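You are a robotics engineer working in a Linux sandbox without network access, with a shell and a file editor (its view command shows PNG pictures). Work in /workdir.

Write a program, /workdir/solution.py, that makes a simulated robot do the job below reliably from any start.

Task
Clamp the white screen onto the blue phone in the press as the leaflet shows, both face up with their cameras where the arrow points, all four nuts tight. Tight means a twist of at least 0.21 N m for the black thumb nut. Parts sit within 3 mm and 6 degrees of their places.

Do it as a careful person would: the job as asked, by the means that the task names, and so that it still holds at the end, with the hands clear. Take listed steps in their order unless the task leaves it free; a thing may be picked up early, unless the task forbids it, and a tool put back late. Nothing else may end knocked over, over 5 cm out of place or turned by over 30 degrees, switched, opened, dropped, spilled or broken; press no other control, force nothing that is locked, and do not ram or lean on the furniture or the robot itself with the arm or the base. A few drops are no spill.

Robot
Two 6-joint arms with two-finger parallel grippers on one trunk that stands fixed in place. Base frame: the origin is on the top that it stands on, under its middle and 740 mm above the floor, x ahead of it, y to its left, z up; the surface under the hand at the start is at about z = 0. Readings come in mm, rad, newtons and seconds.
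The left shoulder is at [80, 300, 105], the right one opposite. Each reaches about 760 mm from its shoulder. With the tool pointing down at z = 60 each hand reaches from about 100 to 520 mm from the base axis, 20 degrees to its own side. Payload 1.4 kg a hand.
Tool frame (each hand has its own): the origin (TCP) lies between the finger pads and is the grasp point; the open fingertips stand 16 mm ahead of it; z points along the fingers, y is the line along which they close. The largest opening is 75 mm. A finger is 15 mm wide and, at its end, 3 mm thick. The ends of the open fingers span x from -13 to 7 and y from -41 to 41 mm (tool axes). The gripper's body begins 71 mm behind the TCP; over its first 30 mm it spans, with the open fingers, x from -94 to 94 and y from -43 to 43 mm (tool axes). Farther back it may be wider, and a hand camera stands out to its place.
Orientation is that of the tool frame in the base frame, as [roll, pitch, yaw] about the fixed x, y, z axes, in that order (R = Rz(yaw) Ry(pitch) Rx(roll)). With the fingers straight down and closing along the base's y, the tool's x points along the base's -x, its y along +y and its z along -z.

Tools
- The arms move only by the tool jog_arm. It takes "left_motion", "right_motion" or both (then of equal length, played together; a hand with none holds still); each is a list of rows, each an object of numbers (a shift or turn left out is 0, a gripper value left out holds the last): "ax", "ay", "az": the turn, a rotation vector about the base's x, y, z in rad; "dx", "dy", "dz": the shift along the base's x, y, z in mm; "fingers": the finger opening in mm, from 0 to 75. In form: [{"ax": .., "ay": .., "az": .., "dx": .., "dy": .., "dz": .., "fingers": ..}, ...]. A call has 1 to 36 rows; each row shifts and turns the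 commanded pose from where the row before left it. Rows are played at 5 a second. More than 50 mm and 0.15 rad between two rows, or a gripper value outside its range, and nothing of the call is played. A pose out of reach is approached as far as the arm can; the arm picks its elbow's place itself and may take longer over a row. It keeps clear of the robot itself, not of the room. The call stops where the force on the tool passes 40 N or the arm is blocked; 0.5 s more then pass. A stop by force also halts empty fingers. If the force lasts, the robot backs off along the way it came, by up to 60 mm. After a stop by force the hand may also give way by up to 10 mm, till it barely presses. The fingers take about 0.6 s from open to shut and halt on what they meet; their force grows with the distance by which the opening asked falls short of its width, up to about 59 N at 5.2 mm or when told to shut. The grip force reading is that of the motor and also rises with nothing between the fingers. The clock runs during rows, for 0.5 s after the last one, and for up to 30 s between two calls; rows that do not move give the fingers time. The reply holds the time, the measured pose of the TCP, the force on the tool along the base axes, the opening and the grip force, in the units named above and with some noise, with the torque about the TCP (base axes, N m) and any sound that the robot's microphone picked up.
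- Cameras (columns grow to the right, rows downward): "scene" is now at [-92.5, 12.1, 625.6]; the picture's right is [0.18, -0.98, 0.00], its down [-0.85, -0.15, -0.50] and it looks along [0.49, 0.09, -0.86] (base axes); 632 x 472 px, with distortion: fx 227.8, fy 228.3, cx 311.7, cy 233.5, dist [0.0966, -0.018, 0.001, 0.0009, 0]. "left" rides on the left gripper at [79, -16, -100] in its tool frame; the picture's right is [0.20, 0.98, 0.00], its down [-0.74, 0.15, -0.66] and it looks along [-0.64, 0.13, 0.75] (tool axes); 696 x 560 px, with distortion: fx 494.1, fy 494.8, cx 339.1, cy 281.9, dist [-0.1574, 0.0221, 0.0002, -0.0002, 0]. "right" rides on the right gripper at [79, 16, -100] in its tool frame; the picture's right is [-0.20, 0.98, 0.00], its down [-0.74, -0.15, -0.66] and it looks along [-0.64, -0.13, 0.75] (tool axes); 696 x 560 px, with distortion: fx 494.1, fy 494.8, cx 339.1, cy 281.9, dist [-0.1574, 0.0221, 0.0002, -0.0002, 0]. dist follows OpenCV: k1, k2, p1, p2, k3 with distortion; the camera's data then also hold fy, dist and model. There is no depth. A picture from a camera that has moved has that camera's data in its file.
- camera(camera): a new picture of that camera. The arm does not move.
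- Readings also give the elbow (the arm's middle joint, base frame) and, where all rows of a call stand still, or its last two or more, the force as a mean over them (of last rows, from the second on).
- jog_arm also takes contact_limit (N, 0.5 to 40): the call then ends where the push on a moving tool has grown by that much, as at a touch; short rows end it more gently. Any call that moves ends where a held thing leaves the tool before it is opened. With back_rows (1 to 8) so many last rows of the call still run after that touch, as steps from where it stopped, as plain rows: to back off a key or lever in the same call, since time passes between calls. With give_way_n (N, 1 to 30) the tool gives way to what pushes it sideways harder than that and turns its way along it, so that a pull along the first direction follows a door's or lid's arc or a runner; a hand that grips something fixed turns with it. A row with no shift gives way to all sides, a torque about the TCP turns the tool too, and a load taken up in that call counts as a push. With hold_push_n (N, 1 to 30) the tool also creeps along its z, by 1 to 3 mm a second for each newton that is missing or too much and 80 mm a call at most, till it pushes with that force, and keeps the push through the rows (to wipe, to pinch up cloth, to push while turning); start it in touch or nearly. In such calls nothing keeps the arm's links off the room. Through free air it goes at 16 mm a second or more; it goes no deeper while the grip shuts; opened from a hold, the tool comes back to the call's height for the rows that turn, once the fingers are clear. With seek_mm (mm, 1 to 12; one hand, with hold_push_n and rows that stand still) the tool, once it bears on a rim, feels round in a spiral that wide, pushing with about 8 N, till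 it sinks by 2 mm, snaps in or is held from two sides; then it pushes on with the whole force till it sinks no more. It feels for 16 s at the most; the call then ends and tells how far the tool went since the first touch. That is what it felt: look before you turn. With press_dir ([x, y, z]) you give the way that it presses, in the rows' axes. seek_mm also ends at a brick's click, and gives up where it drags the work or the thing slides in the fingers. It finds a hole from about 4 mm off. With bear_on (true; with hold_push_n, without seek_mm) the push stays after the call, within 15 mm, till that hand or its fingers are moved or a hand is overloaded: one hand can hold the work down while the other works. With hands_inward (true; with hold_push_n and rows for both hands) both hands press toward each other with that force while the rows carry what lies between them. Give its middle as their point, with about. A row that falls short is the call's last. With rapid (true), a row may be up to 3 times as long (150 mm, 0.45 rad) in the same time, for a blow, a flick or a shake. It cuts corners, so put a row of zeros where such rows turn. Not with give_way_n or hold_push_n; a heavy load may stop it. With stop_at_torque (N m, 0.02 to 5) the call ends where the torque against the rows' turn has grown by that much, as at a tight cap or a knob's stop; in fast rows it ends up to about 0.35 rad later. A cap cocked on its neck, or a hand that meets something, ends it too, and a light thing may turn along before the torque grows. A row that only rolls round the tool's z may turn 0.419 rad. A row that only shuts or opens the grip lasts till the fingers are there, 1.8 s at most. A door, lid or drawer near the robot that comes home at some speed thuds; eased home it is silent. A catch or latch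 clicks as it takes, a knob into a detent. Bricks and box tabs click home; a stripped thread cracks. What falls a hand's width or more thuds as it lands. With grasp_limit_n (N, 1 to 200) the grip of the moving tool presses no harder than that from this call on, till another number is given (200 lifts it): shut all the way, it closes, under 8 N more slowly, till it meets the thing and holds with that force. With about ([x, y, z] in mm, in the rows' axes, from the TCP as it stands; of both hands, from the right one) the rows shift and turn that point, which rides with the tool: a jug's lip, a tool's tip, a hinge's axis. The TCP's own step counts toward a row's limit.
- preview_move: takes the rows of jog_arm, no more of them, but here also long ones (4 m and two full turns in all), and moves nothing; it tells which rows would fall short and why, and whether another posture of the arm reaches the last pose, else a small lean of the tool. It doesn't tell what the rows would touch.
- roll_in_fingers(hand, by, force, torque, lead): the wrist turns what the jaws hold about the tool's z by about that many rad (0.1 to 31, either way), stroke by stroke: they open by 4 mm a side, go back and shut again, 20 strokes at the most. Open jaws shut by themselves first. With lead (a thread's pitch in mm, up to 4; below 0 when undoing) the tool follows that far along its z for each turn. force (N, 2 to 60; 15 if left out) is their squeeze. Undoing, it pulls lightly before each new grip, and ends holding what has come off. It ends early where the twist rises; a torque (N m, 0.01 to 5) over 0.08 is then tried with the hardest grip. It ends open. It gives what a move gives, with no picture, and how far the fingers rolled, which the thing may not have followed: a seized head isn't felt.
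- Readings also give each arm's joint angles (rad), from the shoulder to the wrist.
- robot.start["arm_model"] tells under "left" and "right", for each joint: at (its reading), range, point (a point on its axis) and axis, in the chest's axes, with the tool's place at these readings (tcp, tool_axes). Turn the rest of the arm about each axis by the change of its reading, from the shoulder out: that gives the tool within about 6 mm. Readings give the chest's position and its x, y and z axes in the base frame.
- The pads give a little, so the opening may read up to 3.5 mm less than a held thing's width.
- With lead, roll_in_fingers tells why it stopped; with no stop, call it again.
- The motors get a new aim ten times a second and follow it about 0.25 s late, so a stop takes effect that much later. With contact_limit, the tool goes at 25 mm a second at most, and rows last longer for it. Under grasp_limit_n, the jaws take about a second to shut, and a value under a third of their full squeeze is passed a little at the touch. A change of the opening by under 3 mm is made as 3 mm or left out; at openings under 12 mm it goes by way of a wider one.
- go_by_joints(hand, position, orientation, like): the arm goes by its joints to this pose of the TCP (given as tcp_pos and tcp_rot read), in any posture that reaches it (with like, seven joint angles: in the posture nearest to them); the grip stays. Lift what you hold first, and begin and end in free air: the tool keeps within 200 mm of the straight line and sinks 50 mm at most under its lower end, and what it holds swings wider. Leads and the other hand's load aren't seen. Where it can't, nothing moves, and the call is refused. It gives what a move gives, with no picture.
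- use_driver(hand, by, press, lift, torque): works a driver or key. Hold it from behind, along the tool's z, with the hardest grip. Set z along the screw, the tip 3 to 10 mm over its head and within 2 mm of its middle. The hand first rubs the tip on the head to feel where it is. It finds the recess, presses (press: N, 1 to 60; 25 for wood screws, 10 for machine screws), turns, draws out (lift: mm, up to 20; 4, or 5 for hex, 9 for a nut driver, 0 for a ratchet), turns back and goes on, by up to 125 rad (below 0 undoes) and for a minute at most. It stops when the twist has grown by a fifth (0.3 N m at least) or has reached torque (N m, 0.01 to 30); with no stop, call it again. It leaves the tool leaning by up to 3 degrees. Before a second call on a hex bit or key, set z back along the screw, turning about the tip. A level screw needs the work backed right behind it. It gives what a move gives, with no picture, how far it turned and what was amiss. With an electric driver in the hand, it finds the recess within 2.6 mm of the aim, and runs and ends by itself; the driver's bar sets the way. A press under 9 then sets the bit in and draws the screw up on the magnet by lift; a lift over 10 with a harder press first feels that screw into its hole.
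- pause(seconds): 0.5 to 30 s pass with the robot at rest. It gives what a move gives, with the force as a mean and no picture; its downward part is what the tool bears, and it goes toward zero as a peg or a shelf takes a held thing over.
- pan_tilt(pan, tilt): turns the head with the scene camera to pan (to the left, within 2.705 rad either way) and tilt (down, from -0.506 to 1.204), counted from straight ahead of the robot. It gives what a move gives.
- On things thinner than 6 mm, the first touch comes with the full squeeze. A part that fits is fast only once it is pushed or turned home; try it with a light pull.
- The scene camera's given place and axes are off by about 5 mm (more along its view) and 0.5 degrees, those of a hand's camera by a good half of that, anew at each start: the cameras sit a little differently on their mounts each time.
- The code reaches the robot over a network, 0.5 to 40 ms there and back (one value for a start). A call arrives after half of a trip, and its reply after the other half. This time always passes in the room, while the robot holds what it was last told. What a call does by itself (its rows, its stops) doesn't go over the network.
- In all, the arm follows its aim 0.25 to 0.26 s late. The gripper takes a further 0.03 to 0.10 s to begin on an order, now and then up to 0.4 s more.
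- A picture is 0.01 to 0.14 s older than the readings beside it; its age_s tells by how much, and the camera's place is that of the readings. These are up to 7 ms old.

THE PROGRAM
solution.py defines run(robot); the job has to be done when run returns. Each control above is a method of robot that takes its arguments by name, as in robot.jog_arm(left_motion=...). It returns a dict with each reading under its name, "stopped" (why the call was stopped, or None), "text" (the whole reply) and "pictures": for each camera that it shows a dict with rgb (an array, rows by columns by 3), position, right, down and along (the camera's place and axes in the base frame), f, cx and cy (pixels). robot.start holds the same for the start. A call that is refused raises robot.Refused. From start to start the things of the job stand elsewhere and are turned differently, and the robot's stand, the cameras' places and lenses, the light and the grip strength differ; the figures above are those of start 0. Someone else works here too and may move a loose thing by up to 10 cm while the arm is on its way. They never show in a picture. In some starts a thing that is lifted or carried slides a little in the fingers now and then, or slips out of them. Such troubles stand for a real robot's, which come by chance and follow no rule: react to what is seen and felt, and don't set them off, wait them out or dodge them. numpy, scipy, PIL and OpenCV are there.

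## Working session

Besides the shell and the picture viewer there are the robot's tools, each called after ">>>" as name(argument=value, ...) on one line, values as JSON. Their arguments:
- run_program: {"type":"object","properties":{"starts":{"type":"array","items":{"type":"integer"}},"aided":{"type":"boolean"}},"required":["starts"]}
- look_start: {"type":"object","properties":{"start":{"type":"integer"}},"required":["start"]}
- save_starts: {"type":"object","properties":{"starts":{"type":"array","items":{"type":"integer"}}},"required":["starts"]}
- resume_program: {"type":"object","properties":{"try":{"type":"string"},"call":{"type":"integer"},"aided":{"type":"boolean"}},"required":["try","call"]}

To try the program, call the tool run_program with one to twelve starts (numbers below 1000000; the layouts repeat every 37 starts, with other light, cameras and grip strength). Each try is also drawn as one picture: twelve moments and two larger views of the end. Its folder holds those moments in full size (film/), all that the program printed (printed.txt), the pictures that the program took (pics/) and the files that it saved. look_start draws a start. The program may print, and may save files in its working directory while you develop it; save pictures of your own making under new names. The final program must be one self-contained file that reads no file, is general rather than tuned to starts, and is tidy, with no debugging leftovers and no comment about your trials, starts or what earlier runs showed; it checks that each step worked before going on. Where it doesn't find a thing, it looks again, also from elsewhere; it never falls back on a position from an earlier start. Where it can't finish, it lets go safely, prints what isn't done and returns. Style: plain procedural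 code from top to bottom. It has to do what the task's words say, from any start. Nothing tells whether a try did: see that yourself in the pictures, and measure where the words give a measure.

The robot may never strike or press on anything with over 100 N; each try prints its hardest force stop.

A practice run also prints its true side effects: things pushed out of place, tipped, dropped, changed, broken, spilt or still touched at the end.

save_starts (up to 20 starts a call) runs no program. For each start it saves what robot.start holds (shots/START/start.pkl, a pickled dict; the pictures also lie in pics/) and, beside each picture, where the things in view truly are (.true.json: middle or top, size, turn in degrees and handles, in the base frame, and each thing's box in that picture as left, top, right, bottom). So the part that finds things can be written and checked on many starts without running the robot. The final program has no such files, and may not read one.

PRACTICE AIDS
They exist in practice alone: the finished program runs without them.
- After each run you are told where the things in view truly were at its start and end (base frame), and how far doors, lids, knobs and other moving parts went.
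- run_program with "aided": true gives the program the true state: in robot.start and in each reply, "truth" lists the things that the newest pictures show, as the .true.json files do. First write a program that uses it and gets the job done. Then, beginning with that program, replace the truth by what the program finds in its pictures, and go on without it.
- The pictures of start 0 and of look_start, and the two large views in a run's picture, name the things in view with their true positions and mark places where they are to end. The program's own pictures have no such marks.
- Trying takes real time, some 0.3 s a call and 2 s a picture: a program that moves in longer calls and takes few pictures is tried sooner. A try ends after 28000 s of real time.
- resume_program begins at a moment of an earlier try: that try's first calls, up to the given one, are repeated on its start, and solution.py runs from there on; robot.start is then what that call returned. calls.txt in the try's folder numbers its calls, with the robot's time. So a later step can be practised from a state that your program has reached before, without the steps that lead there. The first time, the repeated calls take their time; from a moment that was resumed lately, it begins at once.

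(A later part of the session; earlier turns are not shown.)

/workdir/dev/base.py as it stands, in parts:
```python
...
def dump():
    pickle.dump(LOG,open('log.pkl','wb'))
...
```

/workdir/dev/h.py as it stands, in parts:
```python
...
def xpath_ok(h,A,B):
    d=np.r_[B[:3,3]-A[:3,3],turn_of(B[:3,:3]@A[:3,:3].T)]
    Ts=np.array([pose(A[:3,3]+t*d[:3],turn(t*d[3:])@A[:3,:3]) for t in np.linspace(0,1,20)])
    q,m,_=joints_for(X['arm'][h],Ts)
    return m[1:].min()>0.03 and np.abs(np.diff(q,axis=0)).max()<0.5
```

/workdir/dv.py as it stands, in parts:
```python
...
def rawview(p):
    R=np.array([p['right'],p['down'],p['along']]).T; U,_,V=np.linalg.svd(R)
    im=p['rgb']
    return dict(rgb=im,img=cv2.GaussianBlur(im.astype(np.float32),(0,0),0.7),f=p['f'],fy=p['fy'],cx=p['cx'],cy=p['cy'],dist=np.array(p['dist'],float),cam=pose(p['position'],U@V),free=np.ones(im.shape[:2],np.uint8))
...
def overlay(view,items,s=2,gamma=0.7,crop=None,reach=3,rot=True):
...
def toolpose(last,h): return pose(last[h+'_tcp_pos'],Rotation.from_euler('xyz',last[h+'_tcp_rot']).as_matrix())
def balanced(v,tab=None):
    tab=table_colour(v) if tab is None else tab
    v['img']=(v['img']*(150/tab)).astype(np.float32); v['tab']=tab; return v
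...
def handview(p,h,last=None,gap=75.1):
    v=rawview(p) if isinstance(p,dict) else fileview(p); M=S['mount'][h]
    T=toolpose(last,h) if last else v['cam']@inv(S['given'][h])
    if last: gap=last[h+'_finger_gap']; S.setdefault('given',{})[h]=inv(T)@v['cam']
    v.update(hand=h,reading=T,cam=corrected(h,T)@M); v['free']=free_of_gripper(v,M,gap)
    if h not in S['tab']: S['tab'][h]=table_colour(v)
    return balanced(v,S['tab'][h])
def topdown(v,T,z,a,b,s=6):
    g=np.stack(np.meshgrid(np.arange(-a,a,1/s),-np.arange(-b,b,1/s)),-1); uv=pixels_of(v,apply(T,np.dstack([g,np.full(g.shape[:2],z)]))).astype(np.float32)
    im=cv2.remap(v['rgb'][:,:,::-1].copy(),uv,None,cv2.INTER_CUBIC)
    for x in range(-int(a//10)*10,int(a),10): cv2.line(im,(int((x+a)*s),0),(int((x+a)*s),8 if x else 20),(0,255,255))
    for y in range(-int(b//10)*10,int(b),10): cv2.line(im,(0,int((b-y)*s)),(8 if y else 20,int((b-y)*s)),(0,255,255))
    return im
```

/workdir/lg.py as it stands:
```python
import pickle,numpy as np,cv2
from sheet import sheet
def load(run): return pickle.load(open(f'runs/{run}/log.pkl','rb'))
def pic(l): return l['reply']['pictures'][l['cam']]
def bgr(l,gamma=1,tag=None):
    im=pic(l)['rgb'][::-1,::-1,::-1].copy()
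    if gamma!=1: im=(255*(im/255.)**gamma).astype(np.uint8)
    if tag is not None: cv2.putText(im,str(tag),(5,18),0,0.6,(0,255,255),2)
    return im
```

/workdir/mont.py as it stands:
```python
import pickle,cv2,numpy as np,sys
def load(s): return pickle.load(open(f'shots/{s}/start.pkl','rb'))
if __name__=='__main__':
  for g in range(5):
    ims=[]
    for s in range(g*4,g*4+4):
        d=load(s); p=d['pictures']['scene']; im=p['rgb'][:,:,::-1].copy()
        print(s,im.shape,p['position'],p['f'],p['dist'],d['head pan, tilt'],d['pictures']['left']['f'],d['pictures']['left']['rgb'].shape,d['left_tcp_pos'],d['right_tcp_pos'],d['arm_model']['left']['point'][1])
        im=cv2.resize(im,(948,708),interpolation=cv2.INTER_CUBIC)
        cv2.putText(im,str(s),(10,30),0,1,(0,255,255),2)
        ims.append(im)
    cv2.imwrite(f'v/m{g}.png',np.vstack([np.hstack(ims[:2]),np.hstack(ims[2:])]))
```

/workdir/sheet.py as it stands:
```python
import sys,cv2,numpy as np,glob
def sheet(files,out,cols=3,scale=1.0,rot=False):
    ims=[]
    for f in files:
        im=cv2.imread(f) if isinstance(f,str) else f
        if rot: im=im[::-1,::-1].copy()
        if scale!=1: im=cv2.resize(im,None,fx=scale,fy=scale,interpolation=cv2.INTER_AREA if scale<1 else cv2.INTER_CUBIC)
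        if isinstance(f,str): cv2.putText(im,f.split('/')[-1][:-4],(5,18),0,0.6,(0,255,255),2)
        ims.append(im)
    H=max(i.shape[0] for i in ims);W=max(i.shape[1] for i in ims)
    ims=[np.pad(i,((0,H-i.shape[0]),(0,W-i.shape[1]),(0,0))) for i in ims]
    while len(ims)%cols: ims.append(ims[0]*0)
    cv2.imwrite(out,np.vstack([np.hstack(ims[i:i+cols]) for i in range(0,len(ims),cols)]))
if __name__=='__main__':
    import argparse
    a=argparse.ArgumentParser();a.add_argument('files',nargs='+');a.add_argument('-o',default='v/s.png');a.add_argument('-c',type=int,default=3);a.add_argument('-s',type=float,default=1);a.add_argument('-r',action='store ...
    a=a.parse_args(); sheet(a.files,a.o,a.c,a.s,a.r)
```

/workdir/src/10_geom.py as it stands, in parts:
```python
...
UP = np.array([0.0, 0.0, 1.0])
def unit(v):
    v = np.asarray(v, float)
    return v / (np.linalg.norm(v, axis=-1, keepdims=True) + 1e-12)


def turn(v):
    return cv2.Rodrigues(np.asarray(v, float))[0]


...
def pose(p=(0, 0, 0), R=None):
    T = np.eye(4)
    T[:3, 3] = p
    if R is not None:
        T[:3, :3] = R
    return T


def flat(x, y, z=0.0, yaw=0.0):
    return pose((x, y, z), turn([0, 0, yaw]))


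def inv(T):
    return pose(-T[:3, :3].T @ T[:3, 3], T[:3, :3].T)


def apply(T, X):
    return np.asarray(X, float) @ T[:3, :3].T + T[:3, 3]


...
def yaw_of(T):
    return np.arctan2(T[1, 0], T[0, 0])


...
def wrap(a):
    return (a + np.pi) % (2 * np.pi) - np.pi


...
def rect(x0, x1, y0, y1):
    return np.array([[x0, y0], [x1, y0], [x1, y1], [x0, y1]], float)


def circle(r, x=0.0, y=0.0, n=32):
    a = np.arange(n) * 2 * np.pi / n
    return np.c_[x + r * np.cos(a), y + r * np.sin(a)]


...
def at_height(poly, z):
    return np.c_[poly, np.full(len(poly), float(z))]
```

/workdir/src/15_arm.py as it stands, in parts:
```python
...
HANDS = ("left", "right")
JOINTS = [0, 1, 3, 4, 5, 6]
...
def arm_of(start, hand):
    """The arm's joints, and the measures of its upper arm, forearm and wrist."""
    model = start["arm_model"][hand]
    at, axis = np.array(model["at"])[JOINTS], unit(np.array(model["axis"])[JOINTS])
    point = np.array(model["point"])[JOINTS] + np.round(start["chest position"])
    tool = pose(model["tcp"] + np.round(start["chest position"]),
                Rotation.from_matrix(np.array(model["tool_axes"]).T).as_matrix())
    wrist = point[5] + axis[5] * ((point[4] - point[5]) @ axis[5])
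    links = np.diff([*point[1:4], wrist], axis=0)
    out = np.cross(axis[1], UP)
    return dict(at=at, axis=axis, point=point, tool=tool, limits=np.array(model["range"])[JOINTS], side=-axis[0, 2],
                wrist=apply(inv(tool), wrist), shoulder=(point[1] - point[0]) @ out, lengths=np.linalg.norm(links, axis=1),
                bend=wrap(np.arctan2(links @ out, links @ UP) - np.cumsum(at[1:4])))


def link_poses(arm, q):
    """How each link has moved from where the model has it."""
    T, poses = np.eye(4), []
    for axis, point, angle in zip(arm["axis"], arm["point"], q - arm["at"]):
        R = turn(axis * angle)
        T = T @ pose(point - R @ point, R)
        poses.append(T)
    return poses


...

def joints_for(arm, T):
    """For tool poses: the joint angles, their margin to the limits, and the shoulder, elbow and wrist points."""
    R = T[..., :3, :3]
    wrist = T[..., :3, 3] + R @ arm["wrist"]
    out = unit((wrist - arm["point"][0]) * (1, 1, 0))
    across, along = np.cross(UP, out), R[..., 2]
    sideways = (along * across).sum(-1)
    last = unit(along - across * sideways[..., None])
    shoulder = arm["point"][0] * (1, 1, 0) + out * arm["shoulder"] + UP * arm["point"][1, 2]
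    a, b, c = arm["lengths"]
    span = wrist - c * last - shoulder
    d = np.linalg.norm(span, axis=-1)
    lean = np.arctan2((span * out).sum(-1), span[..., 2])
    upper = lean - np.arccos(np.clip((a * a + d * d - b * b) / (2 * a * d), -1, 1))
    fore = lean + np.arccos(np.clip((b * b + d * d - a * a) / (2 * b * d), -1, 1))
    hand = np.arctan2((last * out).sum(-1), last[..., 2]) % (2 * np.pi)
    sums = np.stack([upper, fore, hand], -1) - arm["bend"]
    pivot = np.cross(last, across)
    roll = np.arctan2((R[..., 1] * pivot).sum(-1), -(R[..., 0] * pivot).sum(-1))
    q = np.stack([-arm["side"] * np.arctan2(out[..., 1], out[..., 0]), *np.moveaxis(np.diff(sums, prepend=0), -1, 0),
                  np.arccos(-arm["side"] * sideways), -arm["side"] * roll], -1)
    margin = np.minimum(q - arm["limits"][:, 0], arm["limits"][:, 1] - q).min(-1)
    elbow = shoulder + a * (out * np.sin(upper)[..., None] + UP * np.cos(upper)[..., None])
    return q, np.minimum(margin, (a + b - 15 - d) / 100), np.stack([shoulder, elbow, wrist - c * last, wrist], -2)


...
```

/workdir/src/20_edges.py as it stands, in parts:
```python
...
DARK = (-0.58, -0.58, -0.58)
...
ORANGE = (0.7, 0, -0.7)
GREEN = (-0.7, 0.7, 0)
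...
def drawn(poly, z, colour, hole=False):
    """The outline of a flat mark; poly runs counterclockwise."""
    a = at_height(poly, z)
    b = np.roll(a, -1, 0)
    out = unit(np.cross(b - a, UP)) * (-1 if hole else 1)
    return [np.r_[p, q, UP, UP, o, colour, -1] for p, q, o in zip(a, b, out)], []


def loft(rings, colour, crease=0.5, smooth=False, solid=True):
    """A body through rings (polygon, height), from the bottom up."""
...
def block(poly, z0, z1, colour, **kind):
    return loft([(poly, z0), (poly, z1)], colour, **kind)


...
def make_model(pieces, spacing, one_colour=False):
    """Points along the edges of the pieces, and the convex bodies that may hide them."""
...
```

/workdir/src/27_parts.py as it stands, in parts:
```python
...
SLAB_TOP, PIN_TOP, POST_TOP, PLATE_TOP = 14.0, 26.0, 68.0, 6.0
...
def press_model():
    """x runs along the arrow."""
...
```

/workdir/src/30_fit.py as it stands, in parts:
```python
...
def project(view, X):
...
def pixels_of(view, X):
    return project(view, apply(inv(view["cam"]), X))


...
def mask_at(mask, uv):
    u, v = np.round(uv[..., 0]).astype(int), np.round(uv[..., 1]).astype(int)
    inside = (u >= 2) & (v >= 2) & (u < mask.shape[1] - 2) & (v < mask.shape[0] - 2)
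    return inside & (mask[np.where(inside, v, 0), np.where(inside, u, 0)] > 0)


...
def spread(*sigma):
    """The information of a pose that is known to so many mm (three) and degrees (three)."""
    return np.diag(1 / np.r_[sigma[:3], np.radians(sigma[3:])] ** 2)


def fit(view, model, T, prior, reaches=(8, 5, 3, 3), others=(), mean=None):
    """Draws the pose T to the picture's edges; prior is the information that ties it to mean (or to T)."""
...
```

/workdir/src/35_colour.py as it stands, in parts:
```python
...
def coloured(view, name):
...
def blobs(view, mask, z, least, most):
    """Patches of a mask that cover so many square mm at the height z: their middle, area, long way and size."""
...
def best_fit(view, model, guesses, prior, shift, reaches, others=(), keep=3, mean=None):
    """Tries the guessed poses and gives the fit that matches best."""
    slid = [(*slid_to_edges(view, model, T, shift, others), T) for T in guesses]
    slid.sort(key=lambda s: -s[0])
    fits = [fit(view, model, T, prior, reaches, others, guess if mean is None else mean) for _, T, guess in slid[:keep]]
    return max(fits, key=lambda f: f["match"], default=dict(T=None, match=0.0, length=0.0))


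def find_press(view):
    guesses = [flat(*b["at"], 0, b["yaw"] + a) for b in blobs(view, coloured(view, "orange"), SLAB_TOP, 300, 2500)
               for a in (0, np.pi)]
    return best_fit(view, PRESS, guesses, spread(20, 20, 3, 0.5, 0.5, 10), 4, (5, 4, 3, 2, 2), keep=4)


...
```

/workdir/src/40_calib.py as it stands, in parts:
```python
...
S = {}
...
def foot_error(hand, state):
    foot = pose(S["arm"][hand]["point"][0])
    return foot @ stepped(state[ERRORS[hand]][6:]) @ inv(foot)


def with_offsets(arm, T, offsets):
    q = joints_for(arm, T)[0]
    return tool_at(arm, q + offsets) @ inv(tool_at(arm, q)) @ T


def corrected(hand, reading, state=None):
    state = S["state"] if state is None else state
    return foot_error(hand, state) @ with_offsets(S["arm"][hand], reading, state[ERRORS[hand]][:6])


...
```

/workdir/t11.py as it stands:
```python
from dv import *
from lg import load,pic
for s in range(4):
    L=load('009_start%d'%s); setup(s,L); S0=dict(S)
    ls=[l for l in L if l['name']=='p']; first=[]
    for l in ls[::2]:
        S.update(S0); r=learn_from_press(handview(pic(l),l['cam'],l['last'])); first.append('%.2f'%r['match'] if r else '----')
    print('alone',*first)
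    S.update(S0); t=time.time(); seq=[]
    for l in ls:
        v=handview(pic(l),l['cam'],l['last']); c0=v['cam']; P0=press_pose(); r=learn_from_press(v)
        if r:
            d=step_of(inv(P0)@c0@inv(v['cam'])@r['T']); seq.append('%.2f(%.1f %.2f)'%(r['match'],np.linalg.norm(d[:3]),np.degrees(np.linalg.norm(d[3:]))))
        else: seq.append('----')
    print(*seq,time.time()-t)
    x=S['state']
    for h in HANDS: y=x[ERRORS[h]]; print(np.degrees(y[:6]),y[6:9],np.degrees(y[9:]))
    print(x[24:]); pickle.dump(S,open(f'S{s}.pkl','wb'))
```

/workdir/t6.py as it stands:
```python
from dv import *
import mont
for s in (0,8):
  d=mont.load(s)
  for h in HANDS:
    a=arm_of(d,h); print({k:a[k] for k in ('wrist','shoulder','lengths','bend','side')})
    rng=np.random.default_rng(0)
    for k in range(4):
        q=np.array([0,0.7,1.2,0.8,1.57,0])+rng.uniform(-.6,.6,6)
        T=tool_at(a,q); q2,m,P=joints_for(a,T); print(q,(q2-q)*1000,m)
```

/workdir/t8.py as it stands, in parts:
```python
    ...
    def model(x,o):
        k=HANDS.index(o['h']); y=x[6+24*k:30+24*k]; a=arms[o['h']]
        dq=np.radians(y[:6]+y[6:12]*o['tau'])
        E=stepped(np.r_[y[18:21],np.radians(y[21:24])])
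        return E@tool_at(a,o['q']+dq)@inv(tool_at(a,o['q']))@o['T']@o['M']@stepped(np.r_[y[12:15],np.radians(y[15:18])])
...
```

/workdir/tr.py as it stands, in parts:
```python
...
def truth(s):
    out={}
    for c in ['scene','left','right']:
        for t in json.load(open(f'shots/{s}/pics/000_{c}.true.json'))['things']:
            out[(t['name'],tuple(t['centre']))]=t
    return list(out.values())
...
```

```bash
cd /workdir; cat >> src/27_parts.py <<'E'


def stop_model():
    """The origin is under the hole; the arms run along -x and -y."""
    arm = [(rect(-21, -6, -7, 3), 0), (rect(-21, -6, -7, 3), 11.2), (rect(-21, -6, -4.8, 3), 14)]
    return make_model([block(rect(-7, 8, -7, 8), 0, 14, DARK, crease=0), drawn(rect(-3.15, 3.15, -3.15, 3.15), 14, DARK),
                       loft(arm, DARK, crease=0), loft([(p[::-1, ::-1], z) for p, z in arm], DARK, crease=0)], 1.0, True)


def spring_model():
    return make_model([block(circle(9.4), 0, 12, GREEN, crease=0.3, smooth=True), drawn(circle(4.3, n=16), 12, DARK)], 1.0)


def nut_model():
    rings = [(circle(14.1), 0), (circle(14.7), 0.6), (circle(14.7), 12.4), (circle(14.1), 13)]
    return make_model([loft(rings, DARK, crease=0, smooth=True), drawn(circle(4.3, n=16), 13, DARK)], 1.0)
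E
python3 - <<'E'
s=open('src/15_arm.py').read()
a=s.index('def link_poses'); b=s.index('def joints_for')
s=s[:a]+'''def arm_at(arm, q):
    """For joint angles: the tool's pose, and the points of shoulder, elbow, wrist bend and wrist."""
    q = np.asarray(q, float)[..., None]
    heading = -arm["side"] * q[..., 0, :]
    out = np.cos(heading) * (1, 0, 0) + np.sin(heading) * (0, 1, 0)
    across = np.cross(UP, out)
    angles = np.cumsum(q[..., 1:4, :], -2) + arm["bend"][:, None]
    links = np.sin(angles) * out[..., None, :] + np.cos(angles) * UP
    shoulder = (arm["shoulder"][0] + out * arm["shoulder"][1])[..., None, :]
    points = np.cumsum(np.concatenate([shoulder, links * arm["lengths"][:, None]], -2), -2)
    z = np.sin(q[..., 4, :]) * links[..., 2, :] - arm["side"] * np.cos(q[..., 4, :]) * across
    pivot, roll = np.cross(links[..., 2, :], across), -arm["side"] * q[..., 5, :]
    x = -np.cos(roll) * pivot + np.sin(roll) * np.cross(z, pivot)
    T = np.zeros(q.shape[:-2] + (4, 4))
    T[..., :3, :3], T[..., 3, 3] = np.stack([x, np.cross(z, x), z], -1), 1
    T[..., :3, 3] = points[..., 3, :] - T[..., :3, :3] @ arm["wrist"]
    return T, points


def tool_at(arm, q):
    return arm_at(arm, q)[0]


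'''+s[b:]
s=s.replace('''    return dict(at=at, axis=axis, point=point, tool=tool, limits=np.array(model["range"])[JOINTS], side=-axis[0, 2],
                wrist=apply(inv(tool), wrist), shoulder=(point[1] - point[0]) @ out, lengths=np.linalg.norm(links, axis=1),
                bend=wrap(np.arctan2(links @ out, links @ UP) - np.cumsum(at[1:4])))''','''    foot = np.r_[point[0, :2], point[1, 2]]
    return dict(limits=np.array(model["range"])[JOINTS], side=-np.sign(axis[0, 2]), wrist=apply(inv(tool), wrist),
                shoulder=(foot, (point[1] - foot) @ out), lengths=np.linalg.norm(links, axis=1),
                bend=wrap(np.arctan2(links @ out, links @ UP) - np.cumsum(at[1:4])))''')
s=s.replace('''out = unit((wrist - arm["point"][0]) * (1, 1, 0))''','''out = unit((wrist - arm["shoulder"][0]) * (1, 1, 0))''')
s=s.replace('''    shoulder = arm["point"][0] * (1, 1, 0) + out * arm["shoulder"] + UP * arm["point"][1, 2]
''','').replace("span = wrist - c * last - shoulder",'span = wrist - c * last - arm["shoulder"][0] - out * arm["shoulder"][1]')
s=s.replace('''    elbow = shoulder + a * (out * np.sin(upper)[..., None] + UP * np.cos(upper)[..., None])
    return q, np.minimum(margin, (a + b - 15 - d) / 100), np.stack([shoulder, elbow, wrist - c * last, wrist], -2)''','''    return q, np.minimum(margin, (a + b - 15 - d) / 100)''').replace("the joint angles, their margin to the limits, and the shoulder, elbow and wrist points.","the joint angles and their least margin to the limits.")
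open('src/15_arm.py','w').write(s)
s=open('src/40_calib.py').read()
s=s.replace('''pose(S["arm"][hand]["point"][0])''','''pose(S["arm"][hand]["shoulder"][0] * (1, 1, 0))''').replace('''    q = joints_for(arm, T)[0]
    return tool_at(arm, q + offsets) @ inv(tool_at(arm, q)) @ T''','''    return tool_at(arm, joints_for(arm, T)[0] + offsets)''')
open('src/40_calib.py','w').write(s)
E
sed -i 's/q,m,_=joints_for/q,m=joints_for/' dev/h.py; sed -i 's/q2,m,P=/q2,m=/' t6.py; python3 t6.py | cut -c1-150 | head -10;  python3 t11.py | grep -v '(\|alone' | head -3
cat > t15.py <<'E'
from dv import *
from lg import load,pic
S.update(pickle.load(open('S0.pkl','rb'))); L=[l for l in load('008_start0') if l['name']=='grip']; ims=[]
for l in [L[k] for k in (0,2,3,4,5,6)]:
    v=handview(pic(l),'right',l['last']); T=corrected('left',toolpose(l['last'],'left')); im=overlay(v,[],s=1,gamma=0.6,rot=False)
    def line(a,b,c):
        u=pixels_of(v,apply(T,np.linspace(a,b,8))); cv2.polylines(im,[np.round(u).astype(np.int32)],False,c,1,cv2.LINE_AA)
    for z in (-71,-101):
        for a,b in (((-94,-43),(94,-43)),((94,-43),(94,43)),((94,43),(-94,43)),((-94,43),(-94,-43))): line((*a,z),(*b,z),(0,255,255))
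    line((0,0,16),(0,0,-200),(0,0,255)); line((-44,0,0),(-44,0,-240),(0,255,0))
    u=pixels_of(v,apply(T,S['mount']['left'][:3,3])); cv2.circle(im,tuple(int(x) for x in u),4,(255,0,255),-1)
    ims.append(im[::-1,::-1][130:].copy())
sheet(ims,'v/s.png',3,scale=0.85)
E
python3 t15.py
```

```text
{'wrist': array([ -44.05,   -0.03, -166.31]), 'shoulder': (array([ 60., 300., 105.]), np.float64(20.000249898421167)), 'lengths': array([264.06, 252.2
[0.16 0.42 0.65 0.22 1.95 0.5 ] [   0.      0.     -0.      0.     -0.   -990.61] -0.04250090792852802
[ 0.13  0.98  1.25  1.32  1.95 -0.6 ] [   0.      0.      0.     -0.     -0.   1193.43] 0.21380309145499266
[0.43 0.14 1.48 0.41 2.01 0.05] [ -0.     0.    -0.    -0.    -0.   -99.51] 0.8034457527274771
[-0.24  0.61  0.63  0.35  1.77  0.18] [   0.      0.     -0.      0.     -0.   -353.25] -0.05031038489144293
{'wrist': array([ -43.97,   -0.02, -166.24]), 'shoulder': (array([  60., -300.,  105.]), np.float64(20.00022439901706)), 'lengths': array([264.02, 252
[0.16 0.42 0.65 0.22 1.95 0.5 ] [  -0.      0.     -0.      0.     -0.   -990.61] -0.042538243318027184
[ 0.13  0.98  1.25  1.32  1.95 -0.6 ] [   0.      0.      0.     -0.     -0.   1193.43] 0.21380309145499354
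[0.43 0.14 1.48 0.41 2.01 0.05] [ -0.     0.    -0.    -0.    -0.   -99.51] 0.8032829680693755
[-0.24  0.61  0.63  0.35  1.77  0.18] [   0.      0.     -0.      0.     -0.   -353.25] -0.05034601424467496
[0.3  0.31 0.1  0.2  0.51 5.72] [ 0.47  0.16 -0.21] [ 0.01 -0.64 -0.  ]
[-0.55  0.23  0.39 -0.92  0.95 -4.33] [-0.39 -0.07 -1.21] [-0.04 -0.91 -0.01]
[326.91  20.92  -1.51]
```

View /workdir/v/s.png

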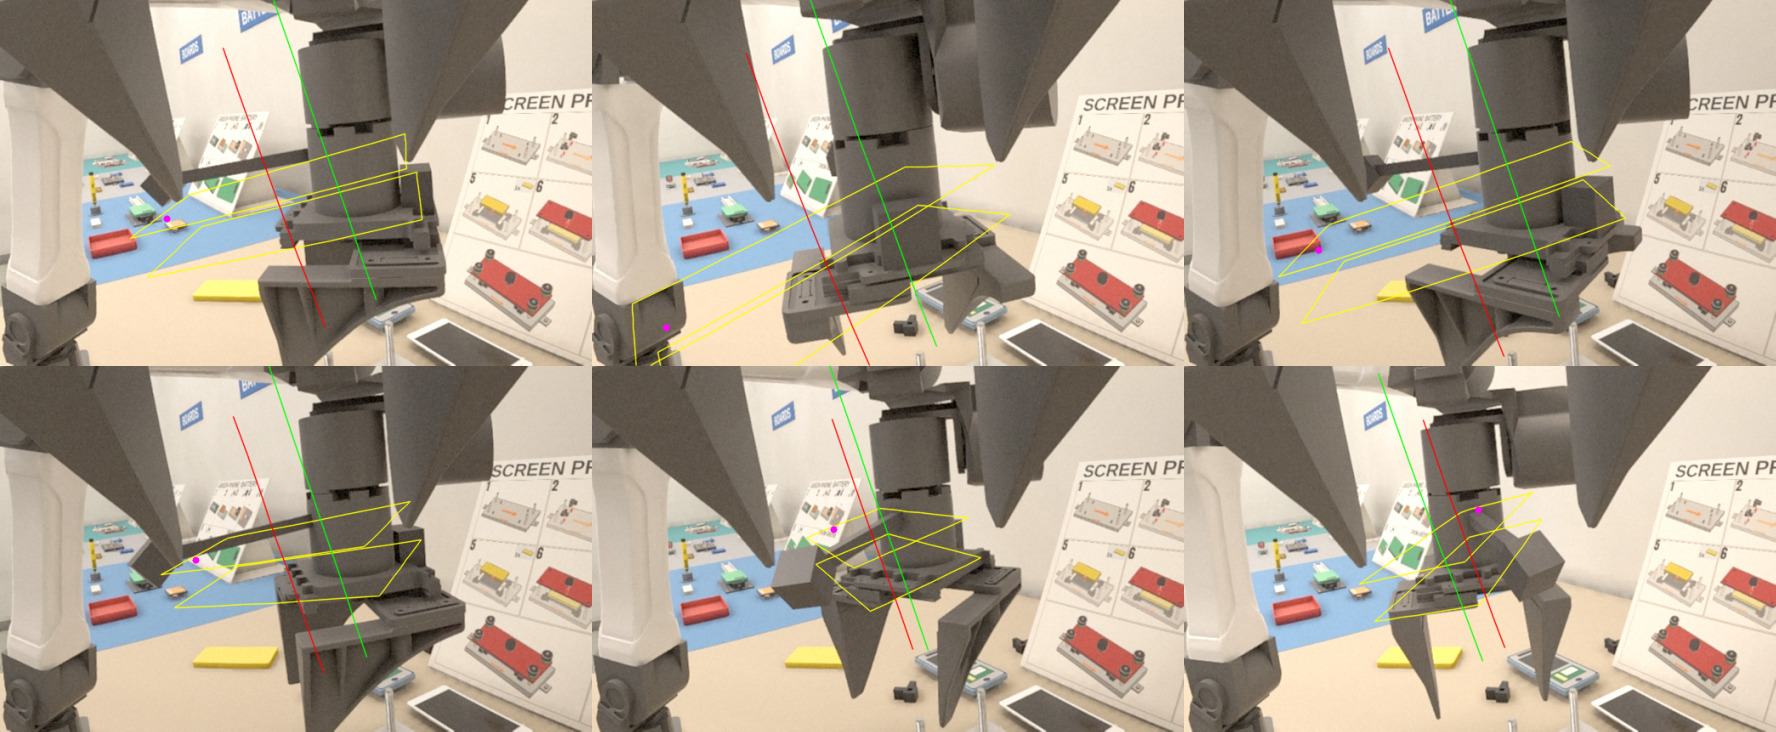

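```bash
cd /workdir; sed -i 's/x = -np.cos(roll) \* pivot + np.sin(roll) \* np.cross(z, pivot)/x = np.sin(roll) * np.cross(pivot, z) - np.cos(roll) * pivot/' src/15_arm.py; python3 t6.py | cut -c1-150 | head -10;  python3 t11.py | grep -v '(\|alone' | head -3
cat > src/45_room.py <<'E'

# ---------------------------------------------------------------- keeping clear
# The arm is a cloud of balls (x, y, z, radius); an obstacle is a box (pose, half sizes).


def balls_along(a, b, count):
    return np.linspace(a, b, count)


def gripper_balls(hand, gap):
    s = 1 if hand == "left" else -1
    rows = [balls_along((-44, 0, -100, 32), (-44, 0, -170, 33), 4), balls_along((-10, 0, -116, 8), (70, -14 * s, -110, 9), 5),
            [(87, -18 * s, -109, 24), (-80, 0, -95, 20)]]
    rows += [balls_along((x, -42, -76, 15), (x, 42, -76, 15), 4) for x in (-20, -45, -70)]
    for side in (1, -1):
        for z, back, thick, count in ((14, -8, 3.2, 3), (7, -14, 4.4, 3), (-2, -22, 6, 3), (-12, -31, 8, 3),
                                      (-25, -43, 13.5, 3), (-42, -58, 21, 3), (-60, -72, 25, 3)):
            r, y = thick * 0.62, side * (gap + thick) / 2
            rows.append(balls_along((6 - thick / 2, y, z, r), (back + thick / 2, y, z, r), count))
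    return np.vstack(rows)


def arm_balls(hand, q, tool_balls):
    """For joint angles (n, 6): the balls of the whole arm, with those that ride on the tool last."""
    T, points = arm_at(S["arm"][hand], q)
    shoulder, elbow, bend, wrist = np.moveaxis(points, -2, 0)
    across = np.cross(UP, unit((shoulder - S["arm"][hand]["shoulder"][0])))
    pivot = np.cross(unit(wrist - bend), across)
    fore = elbow + 60 * np.cross(unit(bend - elbow), across) * -1
    parts = [(shoulder + (elbow - shoulder) * t, 48) for t in (0.3, 0.5, 0.75, 1)]
    parts += [(fore + (bend - fore) * t, 42) for t in (0, 0.25, 0.5, 0.75, 1)]
    parts += [(wrist + pivot * 72, 38), (wrist + pivot * 45, 38), ((wrist + bend) / 2 + pivot * 35, 34)]
    links = np.stack([np.c_[p, np.full(len(p), r)] for p, r in parts], 1)
    riding = tool_balls[:, :3] @ np.swapaxes(T[:, :3, :3], 1, 2) + T[:, None, :3, 3]
    return np.concatenate([links, np.dstack([riding, np.tile(tool_balls[:, 3], (len(T), 1))])], 1)
E
cat > t15.py <<'E'
from dv import *
from lg import load,pic
S.update(pickle.load(open('S0.pkl','rb'))); L=[l for l in load('008_start0') if l['name']=='grip']; ims=[]
def drawballs(v,im,B,s=1):
    for b in B:
        c=apply(inv(v['cam']),b[:3])
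        if c[2]<30: continue
        u=project(v,c); r=np.linalg.norm(project(v,c+b[3]*unit(np.cross(c,[0,1,0])))-u)
        cv2.circle(im,tuple(int(x*s) for x in u),int(r*s),(0,255,255),1,cv2.LINE_AA)
for l in [L[k] for k in (0,2,4,5)]:
    v=handview(pic(l),'right',l['last']); T=corrected('left',toolpose(l['last'],'left')); im=overlay(v,[],s=1,gamma=0.6,rot=False)
    drawballs(v,im,arm_balls('left',joints_for(S['arm']['left'],T)[0][None],gripper_balls('left',75))[0])
    ims.append(im[::-1,::-1][100:].copy())
import mont
for s in (0,8):
    st=mont.load(s); v=rawview(st['pictures']['scene']); im=overlay(v,[],s=1.5,gamma=0.8,rot=False)
    for h in HANDS: drawballs(v,im,arm_balls(h,joints_for(S['arm'][h],toolpose(st,h))[0][None],gripper_balls(h,75))[0][:20],1.5)
    ims.append(im[:460,(150 if s==0 else 252):][:,:696])
sheet(ims,'v/s.png',3,scale=0.85)
E
python3 t15.py
```

```text
{'wrist': array([ -44.05,   -0.03, -166.31]), 'shoulder': (array([ 60., 300., 105.]), np.float64(20.000249898421167)), 'lengths': array([264.06, 252.2
[0.16 0.42 0.65 0.22 1.95 0.5 ] [ 0.  0. -0.  0. -0.  0.] -0.04250090792852802
[ 0.13  0.98  1.25  1.32  1.95 -0.6 ] [ 0.  0.  0. -0. -0.  0.] 0.2138030914549931
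[0.43 0.14 1.48 0.41 2.01 0.05] [-0.  0. -0. -0. -0.  0.] 0.8034457527274776
[-0.24  0.61  0.63  0.35  1.77  0.18] [ 0.  0. -0.  0. -0. -0.] -0.05031038489144293
{'wrist': array([ -43.97,   -0.02, -166.24]), 'shoulder': (array([  60., -300.,  105.]), np.float64(20.00022439901706)), 'lengths': array([264.02, 252
[0.16 0.42 0.65 0.22 1.95 0.5 ] [-0.  0. -0.  0. -0.  0.] -0.042538243318026615
[ 0.13  0.98  1.25  1.32  1.95 -0.6 ] [-0.  0.  0. -0. -0. -0.] 0.213803091454994
[0.43 0.14 1.48 0.41 2.01 0.05] [-0.  0. -0. -0. -0. -0.] 0.8032829680693755
[-0.24  0.61  0.63  0.35  1.77  0.18] [ 0.  0. -0.  0. -0. -0.] -0.05034601424467439
[-0.19  0.56 -0.4   0.65  0.27  1.68] [0.18 1.   0.14] [ 0.22 -0.43  0.  ]
[ 0.81  0.56  0.43 -1.28  2.31  0.52] [-0.06 -0.98  1.2 ] [-0.37 -1.05  0.01]
[325.93  21.93  -1.57]
```

View /workdir/v/s.png

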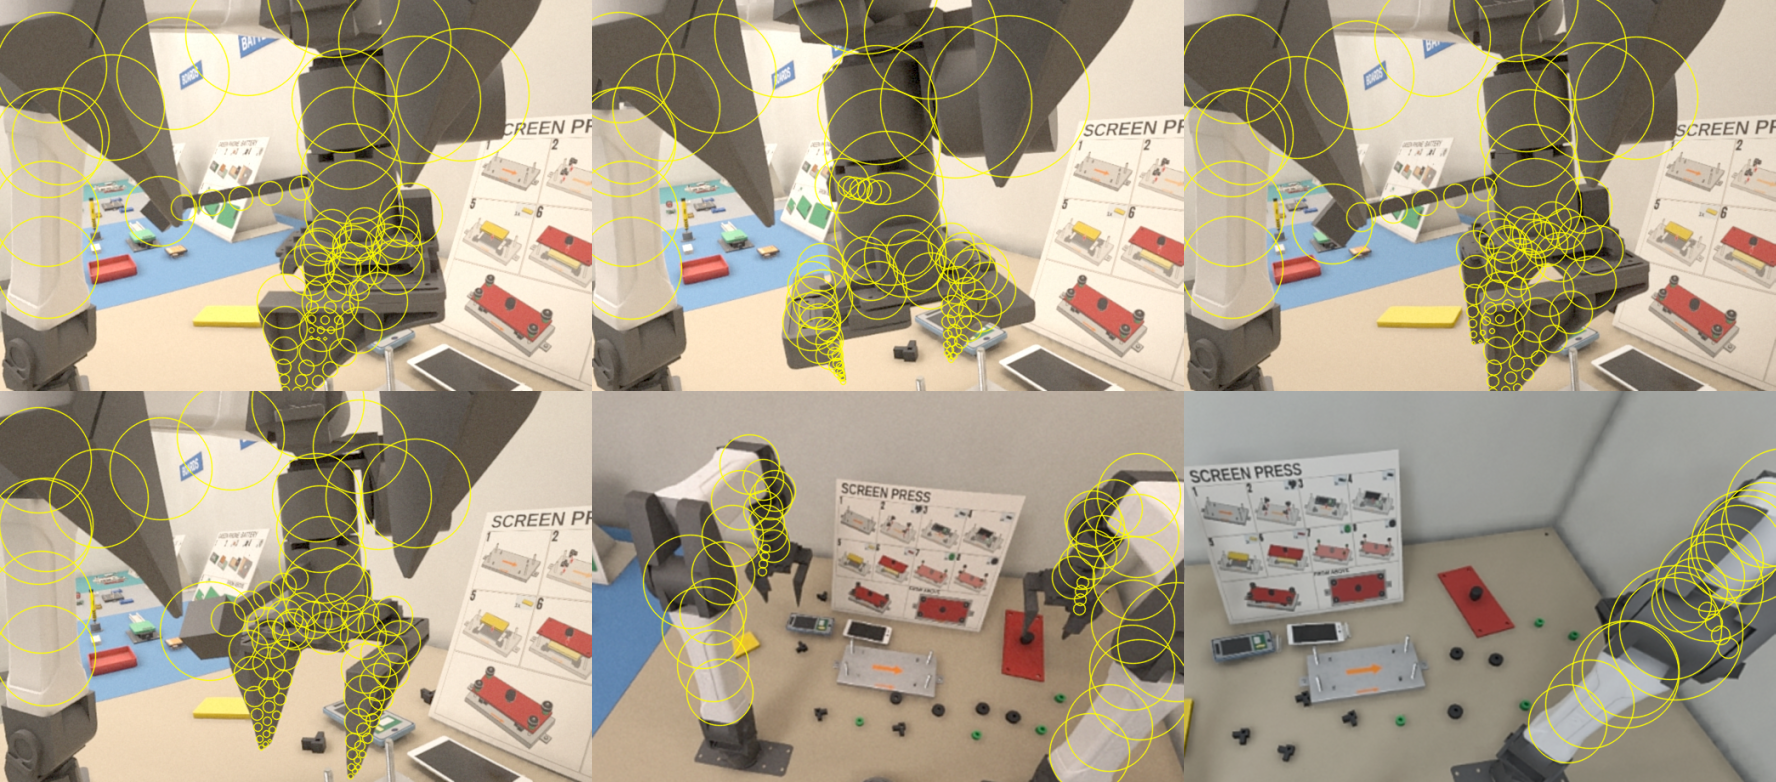

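```bash
cd /workdir; sed -i 's/np.cross(unit(bend - elbow), across) \* -1/np.cross(unit(bend - elbow), across)/; s/(-42, -58, 21, 3), (-60, -72, 25, 3))/(-42, -58, 21, 3), (-60, -95, 28, 4))/' src/45_room.py
cat > t16.py <<'E'
from dv import *
import mont
ims=[]
for s in range(37):
    d=mont.load(s); v=balanced(rawview(d['pictures']['scene']))
    g=np.stack(np.meshgrid(-np.arange(-900,900,7.),-np.arange(-1000,200,7.)),-1)[...,::-1]
    uv=pixels_of(v,np.dstack([g,np.zeros(g.shape[:2])])).astype(np.float32)
    im=np.clip(cv2.remap(v['img'][:,:,::-1].copy(),uv,None,cv2.INTER_LINEAR),0,255).astype(np.uint8)
    for y in (-600,600): cv2.line(im,(int((900-y)/7),0),(int((900-y)/7),200),(0,255,255))
    cv2.line(im,(0,int(265/7)),(300,int(265/7)),(0,255,255))
    cv2.putText(im,str(s),(5,165),0,0.6,(0,0,255),2); ims.append(im)
sheet(ims,'v/s.png',7)
E
python3 t16.py
```

```text
(no output)
```

View /workdir/v/s.png

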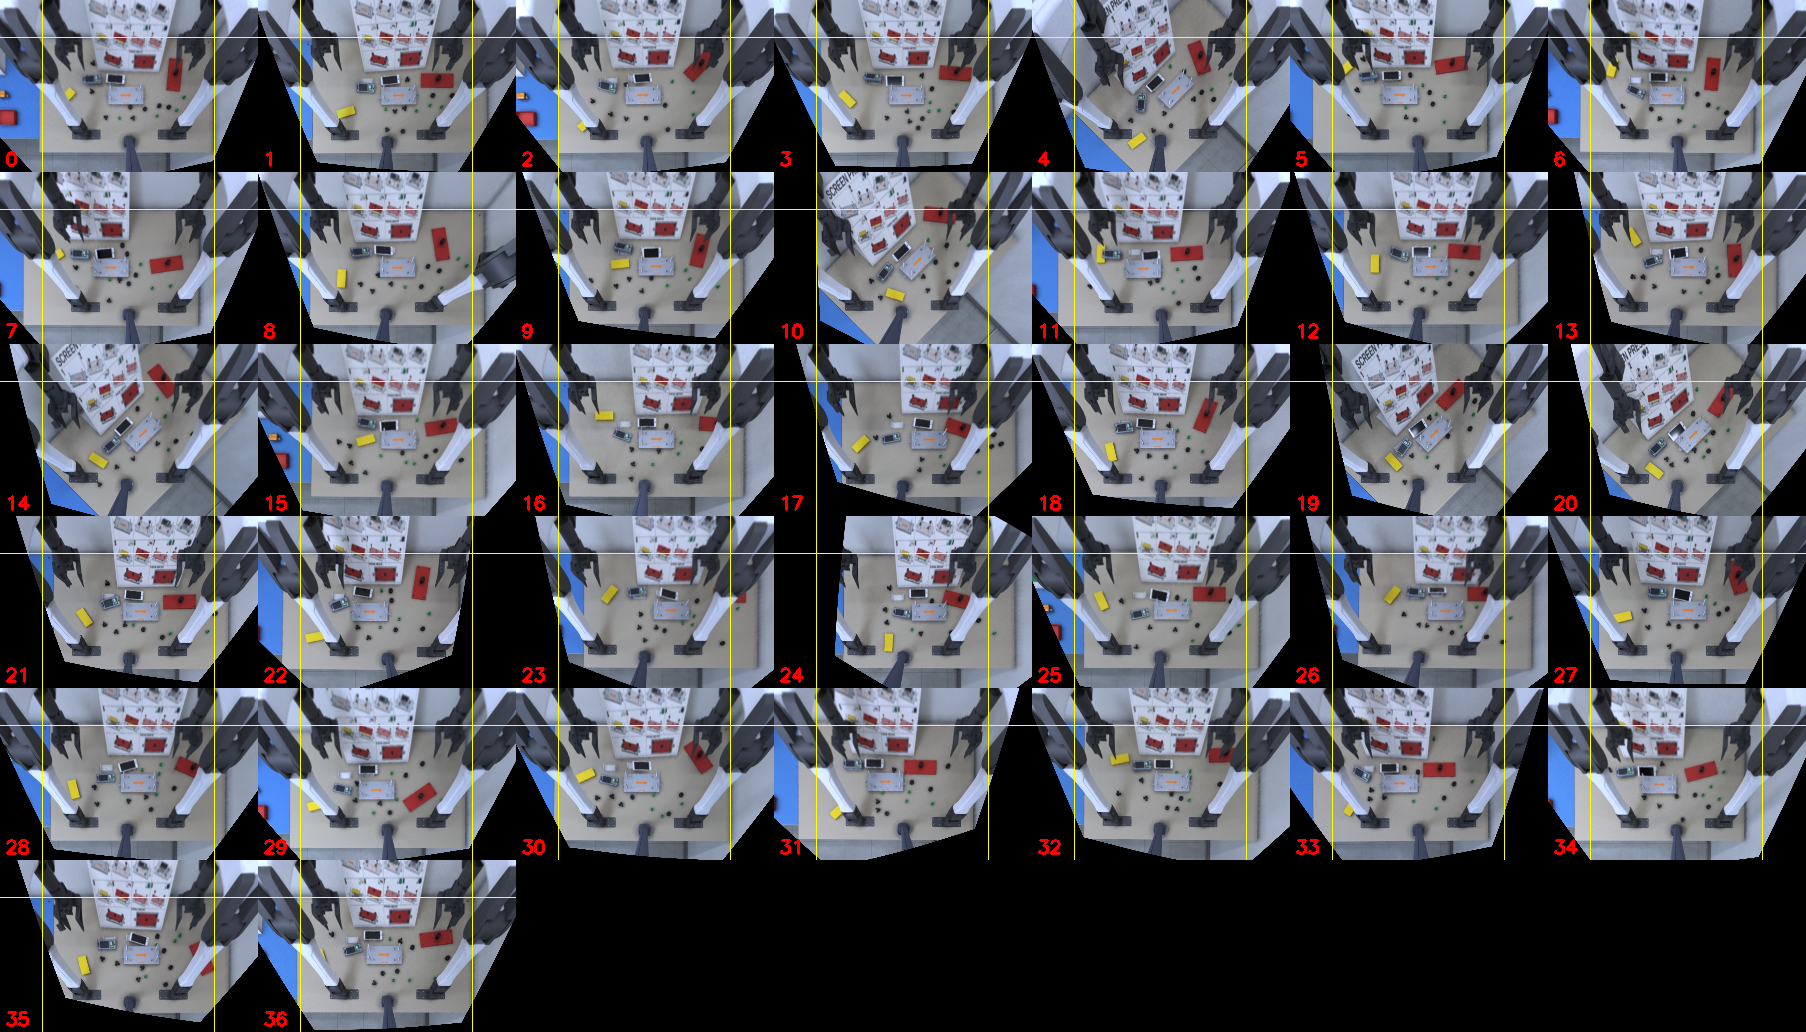

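```bash
cd /workdir; python3 - <<'E'
s=open('src/35_colour.py').read()
a=s.index('def find_press'); 
s=s[:a]+'''def colours_at(view, X):
    """The picture's colours at those of the points that it shows."""
    uv = pixels_of(view, X)
    seen = mask_at(view["free"], uv) & (apply(inv(view["cam"]), X)[:, 2] > 20)
    u, v = np.round(uv[seen]).astype(int).T
    return view["img"][v, u], seen


def arrow_evidence(view, T):
    """Above zero where the arrows on the press lie as T has them, below where they lie the other way round."""
    marks = at_height([(x, y) for x in (20, 22, 24) for y in (-10, -9, 9, 10)] + [(x, -52) for x in range(-20, 21, 3)], SLAB_TOP)
    sides = [colours_at(view, apply(T @ flat(0, 0, 0, a), marks))[0] @ ORANGE for a in (0, np.pi)]
    return sides[0].mean() - sides[1].mean() if min(map(len, sides)) > 8 else 0.0


def find_press(view):
    guesses = [flat(*b["at"], 0, b["yaw"] + a) for b in blobs(view, coloured(view, "orange"), SLAB_TOP, 300, 2500)
               for a in (0, np.pi)]
    prior = spread(20, 20, 3, 0.5, 0.5, 10)
    found = best_fit(view, PRESS, guesses, prior, 4, (5, 4, 3, 2, 2), keep=4)
    if found["match"] > 0 and arrow_evidence(view, found["T"]) < 0:
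        found = fit(view, PRESS, found["T"] @ flat(0, 0, 0, np.pi), prior, (3, 2, 2))
    return found


PRESS = press_model()
'''
open('src/35_colour.py','w').write(s)
E
cat > t16.py <<'E'
from dv import *
import mont,tr
ims=[];out={}
for s in range(37):
    d=mont.load(s); v=balanced(rawview(d['pictures']['scene'])); r=find_press(v); P=r['T']; out[s]=P
    lf=[t for t in tr.truth(s) if t['name']=='leaflet']
    print(s,P[:2,3],'%.1f m %.2f ev %.1f'%(np.degrees(yaw_of(P)),r['match'],arrow_evidence(v,P)),[(apply(inv(P),t['centre']).round(),round(t['yaw']-np.degrees(yaw_of(P))),t['yaw']) for t in lf])
    yaw=np.round(yaw_of(P)/(np.pi/4))*np.pi/4; B=flat(*P[:2,3],0,yaw)
    g=np.stack(np.meshgrid(np.arange(-800,800,2.),-np.arange(-600,600,2.)),-1)
    uv=pixels_of(v,apply(B,np.dstack([g,np.zeros(g.shape[:2])]))).astype(np.float32)
    im=cv2.remap(v['img'][:,:,::-1].copy(),uv,None,cv2.INTER_LINEAR); im[im.sum(2)==0]=np.nan; ims.append(im)
pickle.dump(out,open('press.pkl','wb'))
m=np.clip(np.nan_to_num(np.nanpercentile(np.array(ims)[:,::1,::1],60,axis=0)),0,255).astype(np.uint8)
for x in range(0,800,50): cv2.line(m,(x,0),(x,10),(0,255,255)); cv2.line(m,(0,x),(10,x),(0,255,255));cv2.line(m,(790,x),(800,x),(0,255,255)); cv2.line(m,(x,590),(x,600),(0,255,255))
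sheet([m,np.clip(np.nan_to_num(ims[8]),0,255).astype(np.uint8)],'v/s.png',2)
E
python3 t16.py 2>/dev/null
```

```text
0 [328.6   22.73] -90.0 m 0.68 ev 42.3 []
1 [325.95 -80.45] -89.4 m 0.68 ev 55.1 [(array([-32., 282., 134.]), 2, -87.0)]
2 [329.5  13.6] -88.9 m 0.68 ev 48.2 [(array([ -4., 290., 134.]), -1, -90.0)]
3 [326.63 -22.88] -89.3 m 0.76 ev 57.3 []
4 [ 362.46 -102.25] -44.7 m 0.72 ev 62.3 []
5 [330.01 131.16] -90.3 m 0.67 ev 58.6 []
6 [329.03  69.8 ] -90.7 m 0.69 ev 46.9 []
7 [327.63 124.43] -91.8 m 0.70 ev 41.1 [(array([-97., 289., 134.]), 2, -90.0)]
8 [323.98 -71.71] -90.0 m 0.72 ev 54.0 [(array([-77., 288., 134.]), 2, -88.0)]
9 [334.6  -77.31] -90.1 m 0.67 ev 54.8 [(array([-46., 283., 134.]), 0, -90.0)]
10 [ 367.56 -100.4 ] -44.8 m 0.70 ev 49.9 [(array([-27., 281., 133.]), -1, -46.0)]
11 [319.   120.98] -87.0 m 0.67 ev 51.1 [(array([ 48., 295., 133.]), -3, -90.0)]
12 [332.89 -80.42] -91.3 m 0.67 ev 39.0 [(array([-10., 286., 134.]), 1, -90.0)]
13 [326.44 -80.73] -90.6 m 0.65 ev 65.8 [(array([-65., 281., 131.]), 4, -87.0)]
14 [371.84 -97.48] -45.6 m 0.77 ev 46.6 []
15 [327.22 -80.88] -91.2 m 0.67 ev 38.9 []
16 [329.39 -78.21] -90.1 m 0.67 ev 44.8 [(array([ 65., 272., 133.]), 1, -89.0)]
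17 [ 325.22 -178.64] -89.9 m 0.77 ev 58.1 []
18 [329.    22.63] -90.1 m 0.68 ev 67.1 [(array([-25., 273., 132.]), -2, -92.0)]
19 [ 370.26 -105.81] -45.2 m 0.72 ev 68.6 [(array([  9., 267., 137.]), 1, -44.0)]
20 [ 362.24 -113.61] -46.2 m 0.69 ev 57.4 []
21 [325.4  -81.14] -90.3 m 0.67 ev 74.0 [(array([ 42., 274., 132.]), 1, -89.0)]
22 [322.93 117.19] -90.6 m 0.70 ev 65.3 []
23 [ 333.82 -180.74] -90.3 m 0.72 ev 47.3 [(array([-28., 276., 134.]), 1, -89.0)]
24 [ 323.2  -179.11] -89.7 m 0.82 ev 56.7 [(array([-14., 285., 135.]), 1, -89.0)]
25 [334.14 -74.45] -90.0 m 0.64 ev 41.0 [(array([  4., 287., 133.]), -1, -91.0)]
26 [ 329.56 -182.81] -90.2 m 0.69 ev 45.8 [(array([ -7., 289., 134.]), 0, -90.0)]
27 [333.4  -78.98] -90.9 m 0.64 ev 60.5 [(array([-112.,  269.,  131.]), -1, -92.0)]
28 [329.9  -65.82] -90.5 m 0.68 ev 50.3 [(array([  9., 289., 132.]), 0, -90.0)]
29 [280.42  71.61] -89.9 m 0.70 ev 49.3 [(array([  1., 287., 135.]), 1, -89.0)]
30 [331.72  22.4 ] -90.6 m 0.69 ev 47.1 [(array([ 22., 273., 133.]), 5, -86.0)]
31 [340.16 120.71] -90.9 m 0.74 ev 51.0 [(array([-21., 274., 134.]), -1, -92.0)]
32 [335.48 -74.96] -91.0 m 0.67 ev 45.7 []
33 [326.75 130.59] -89.7 m 0.64 ev 55.9 []
34 [318.66 121.35] -90.7 m 0.58 ev 42.2 []
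35 [328.64 -84.32] -89.8 m 0.69 ev 71.9 []
36 [330.85  19.62] -89.8 m 0.71 ev 65.8 [(array([ -4., 290., 133.]), 1, -89.0)]
```

View /workdir/v/s.png

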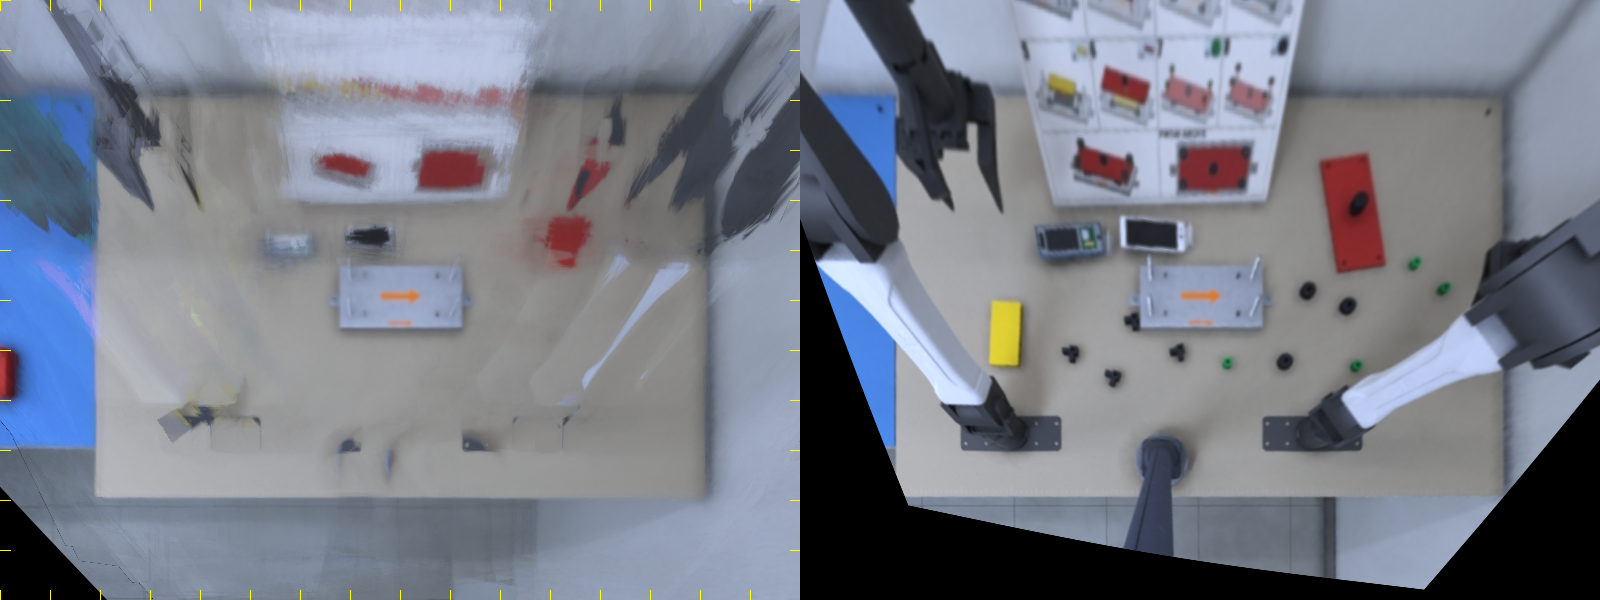

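```bash
cd /workdir; cat > t17.py <<'E'
from dv import *
import mont,tr
Ps=pickle.load(open('press.pkl','rb')); ims=[]
th=np.radians(62)
for s in (8,16,24,25,26,36,9,23):
    d=mont.load(s); v=balanced(rawview(d['pictures']['scene'])); lf=[t for t in tr.truth(s) if t['name']=='leaflet'][0]
    T=flat(*lf['centre'][:2],0,np.radians(lf['yaw']))@pose((0,-96,2),turn([th,0,0]))
    if len(ims)<2: ims.append(topdown(v,T@flat(0,150),0,240,180,1.7))
print(lf)
sheet(ims,'v/s.png',2)
E
python3 t17.py
```

```text
{'name': 'leaflet', 'centre': [610.0, -154.0, 133.0], 'size': [420.0, 193.0, 265.0], 'yaw': -89.0, 'tilt': 0, 'foot_top_z': [0.0, 265.0], 'box': [255, 209, 722, 603]}
```

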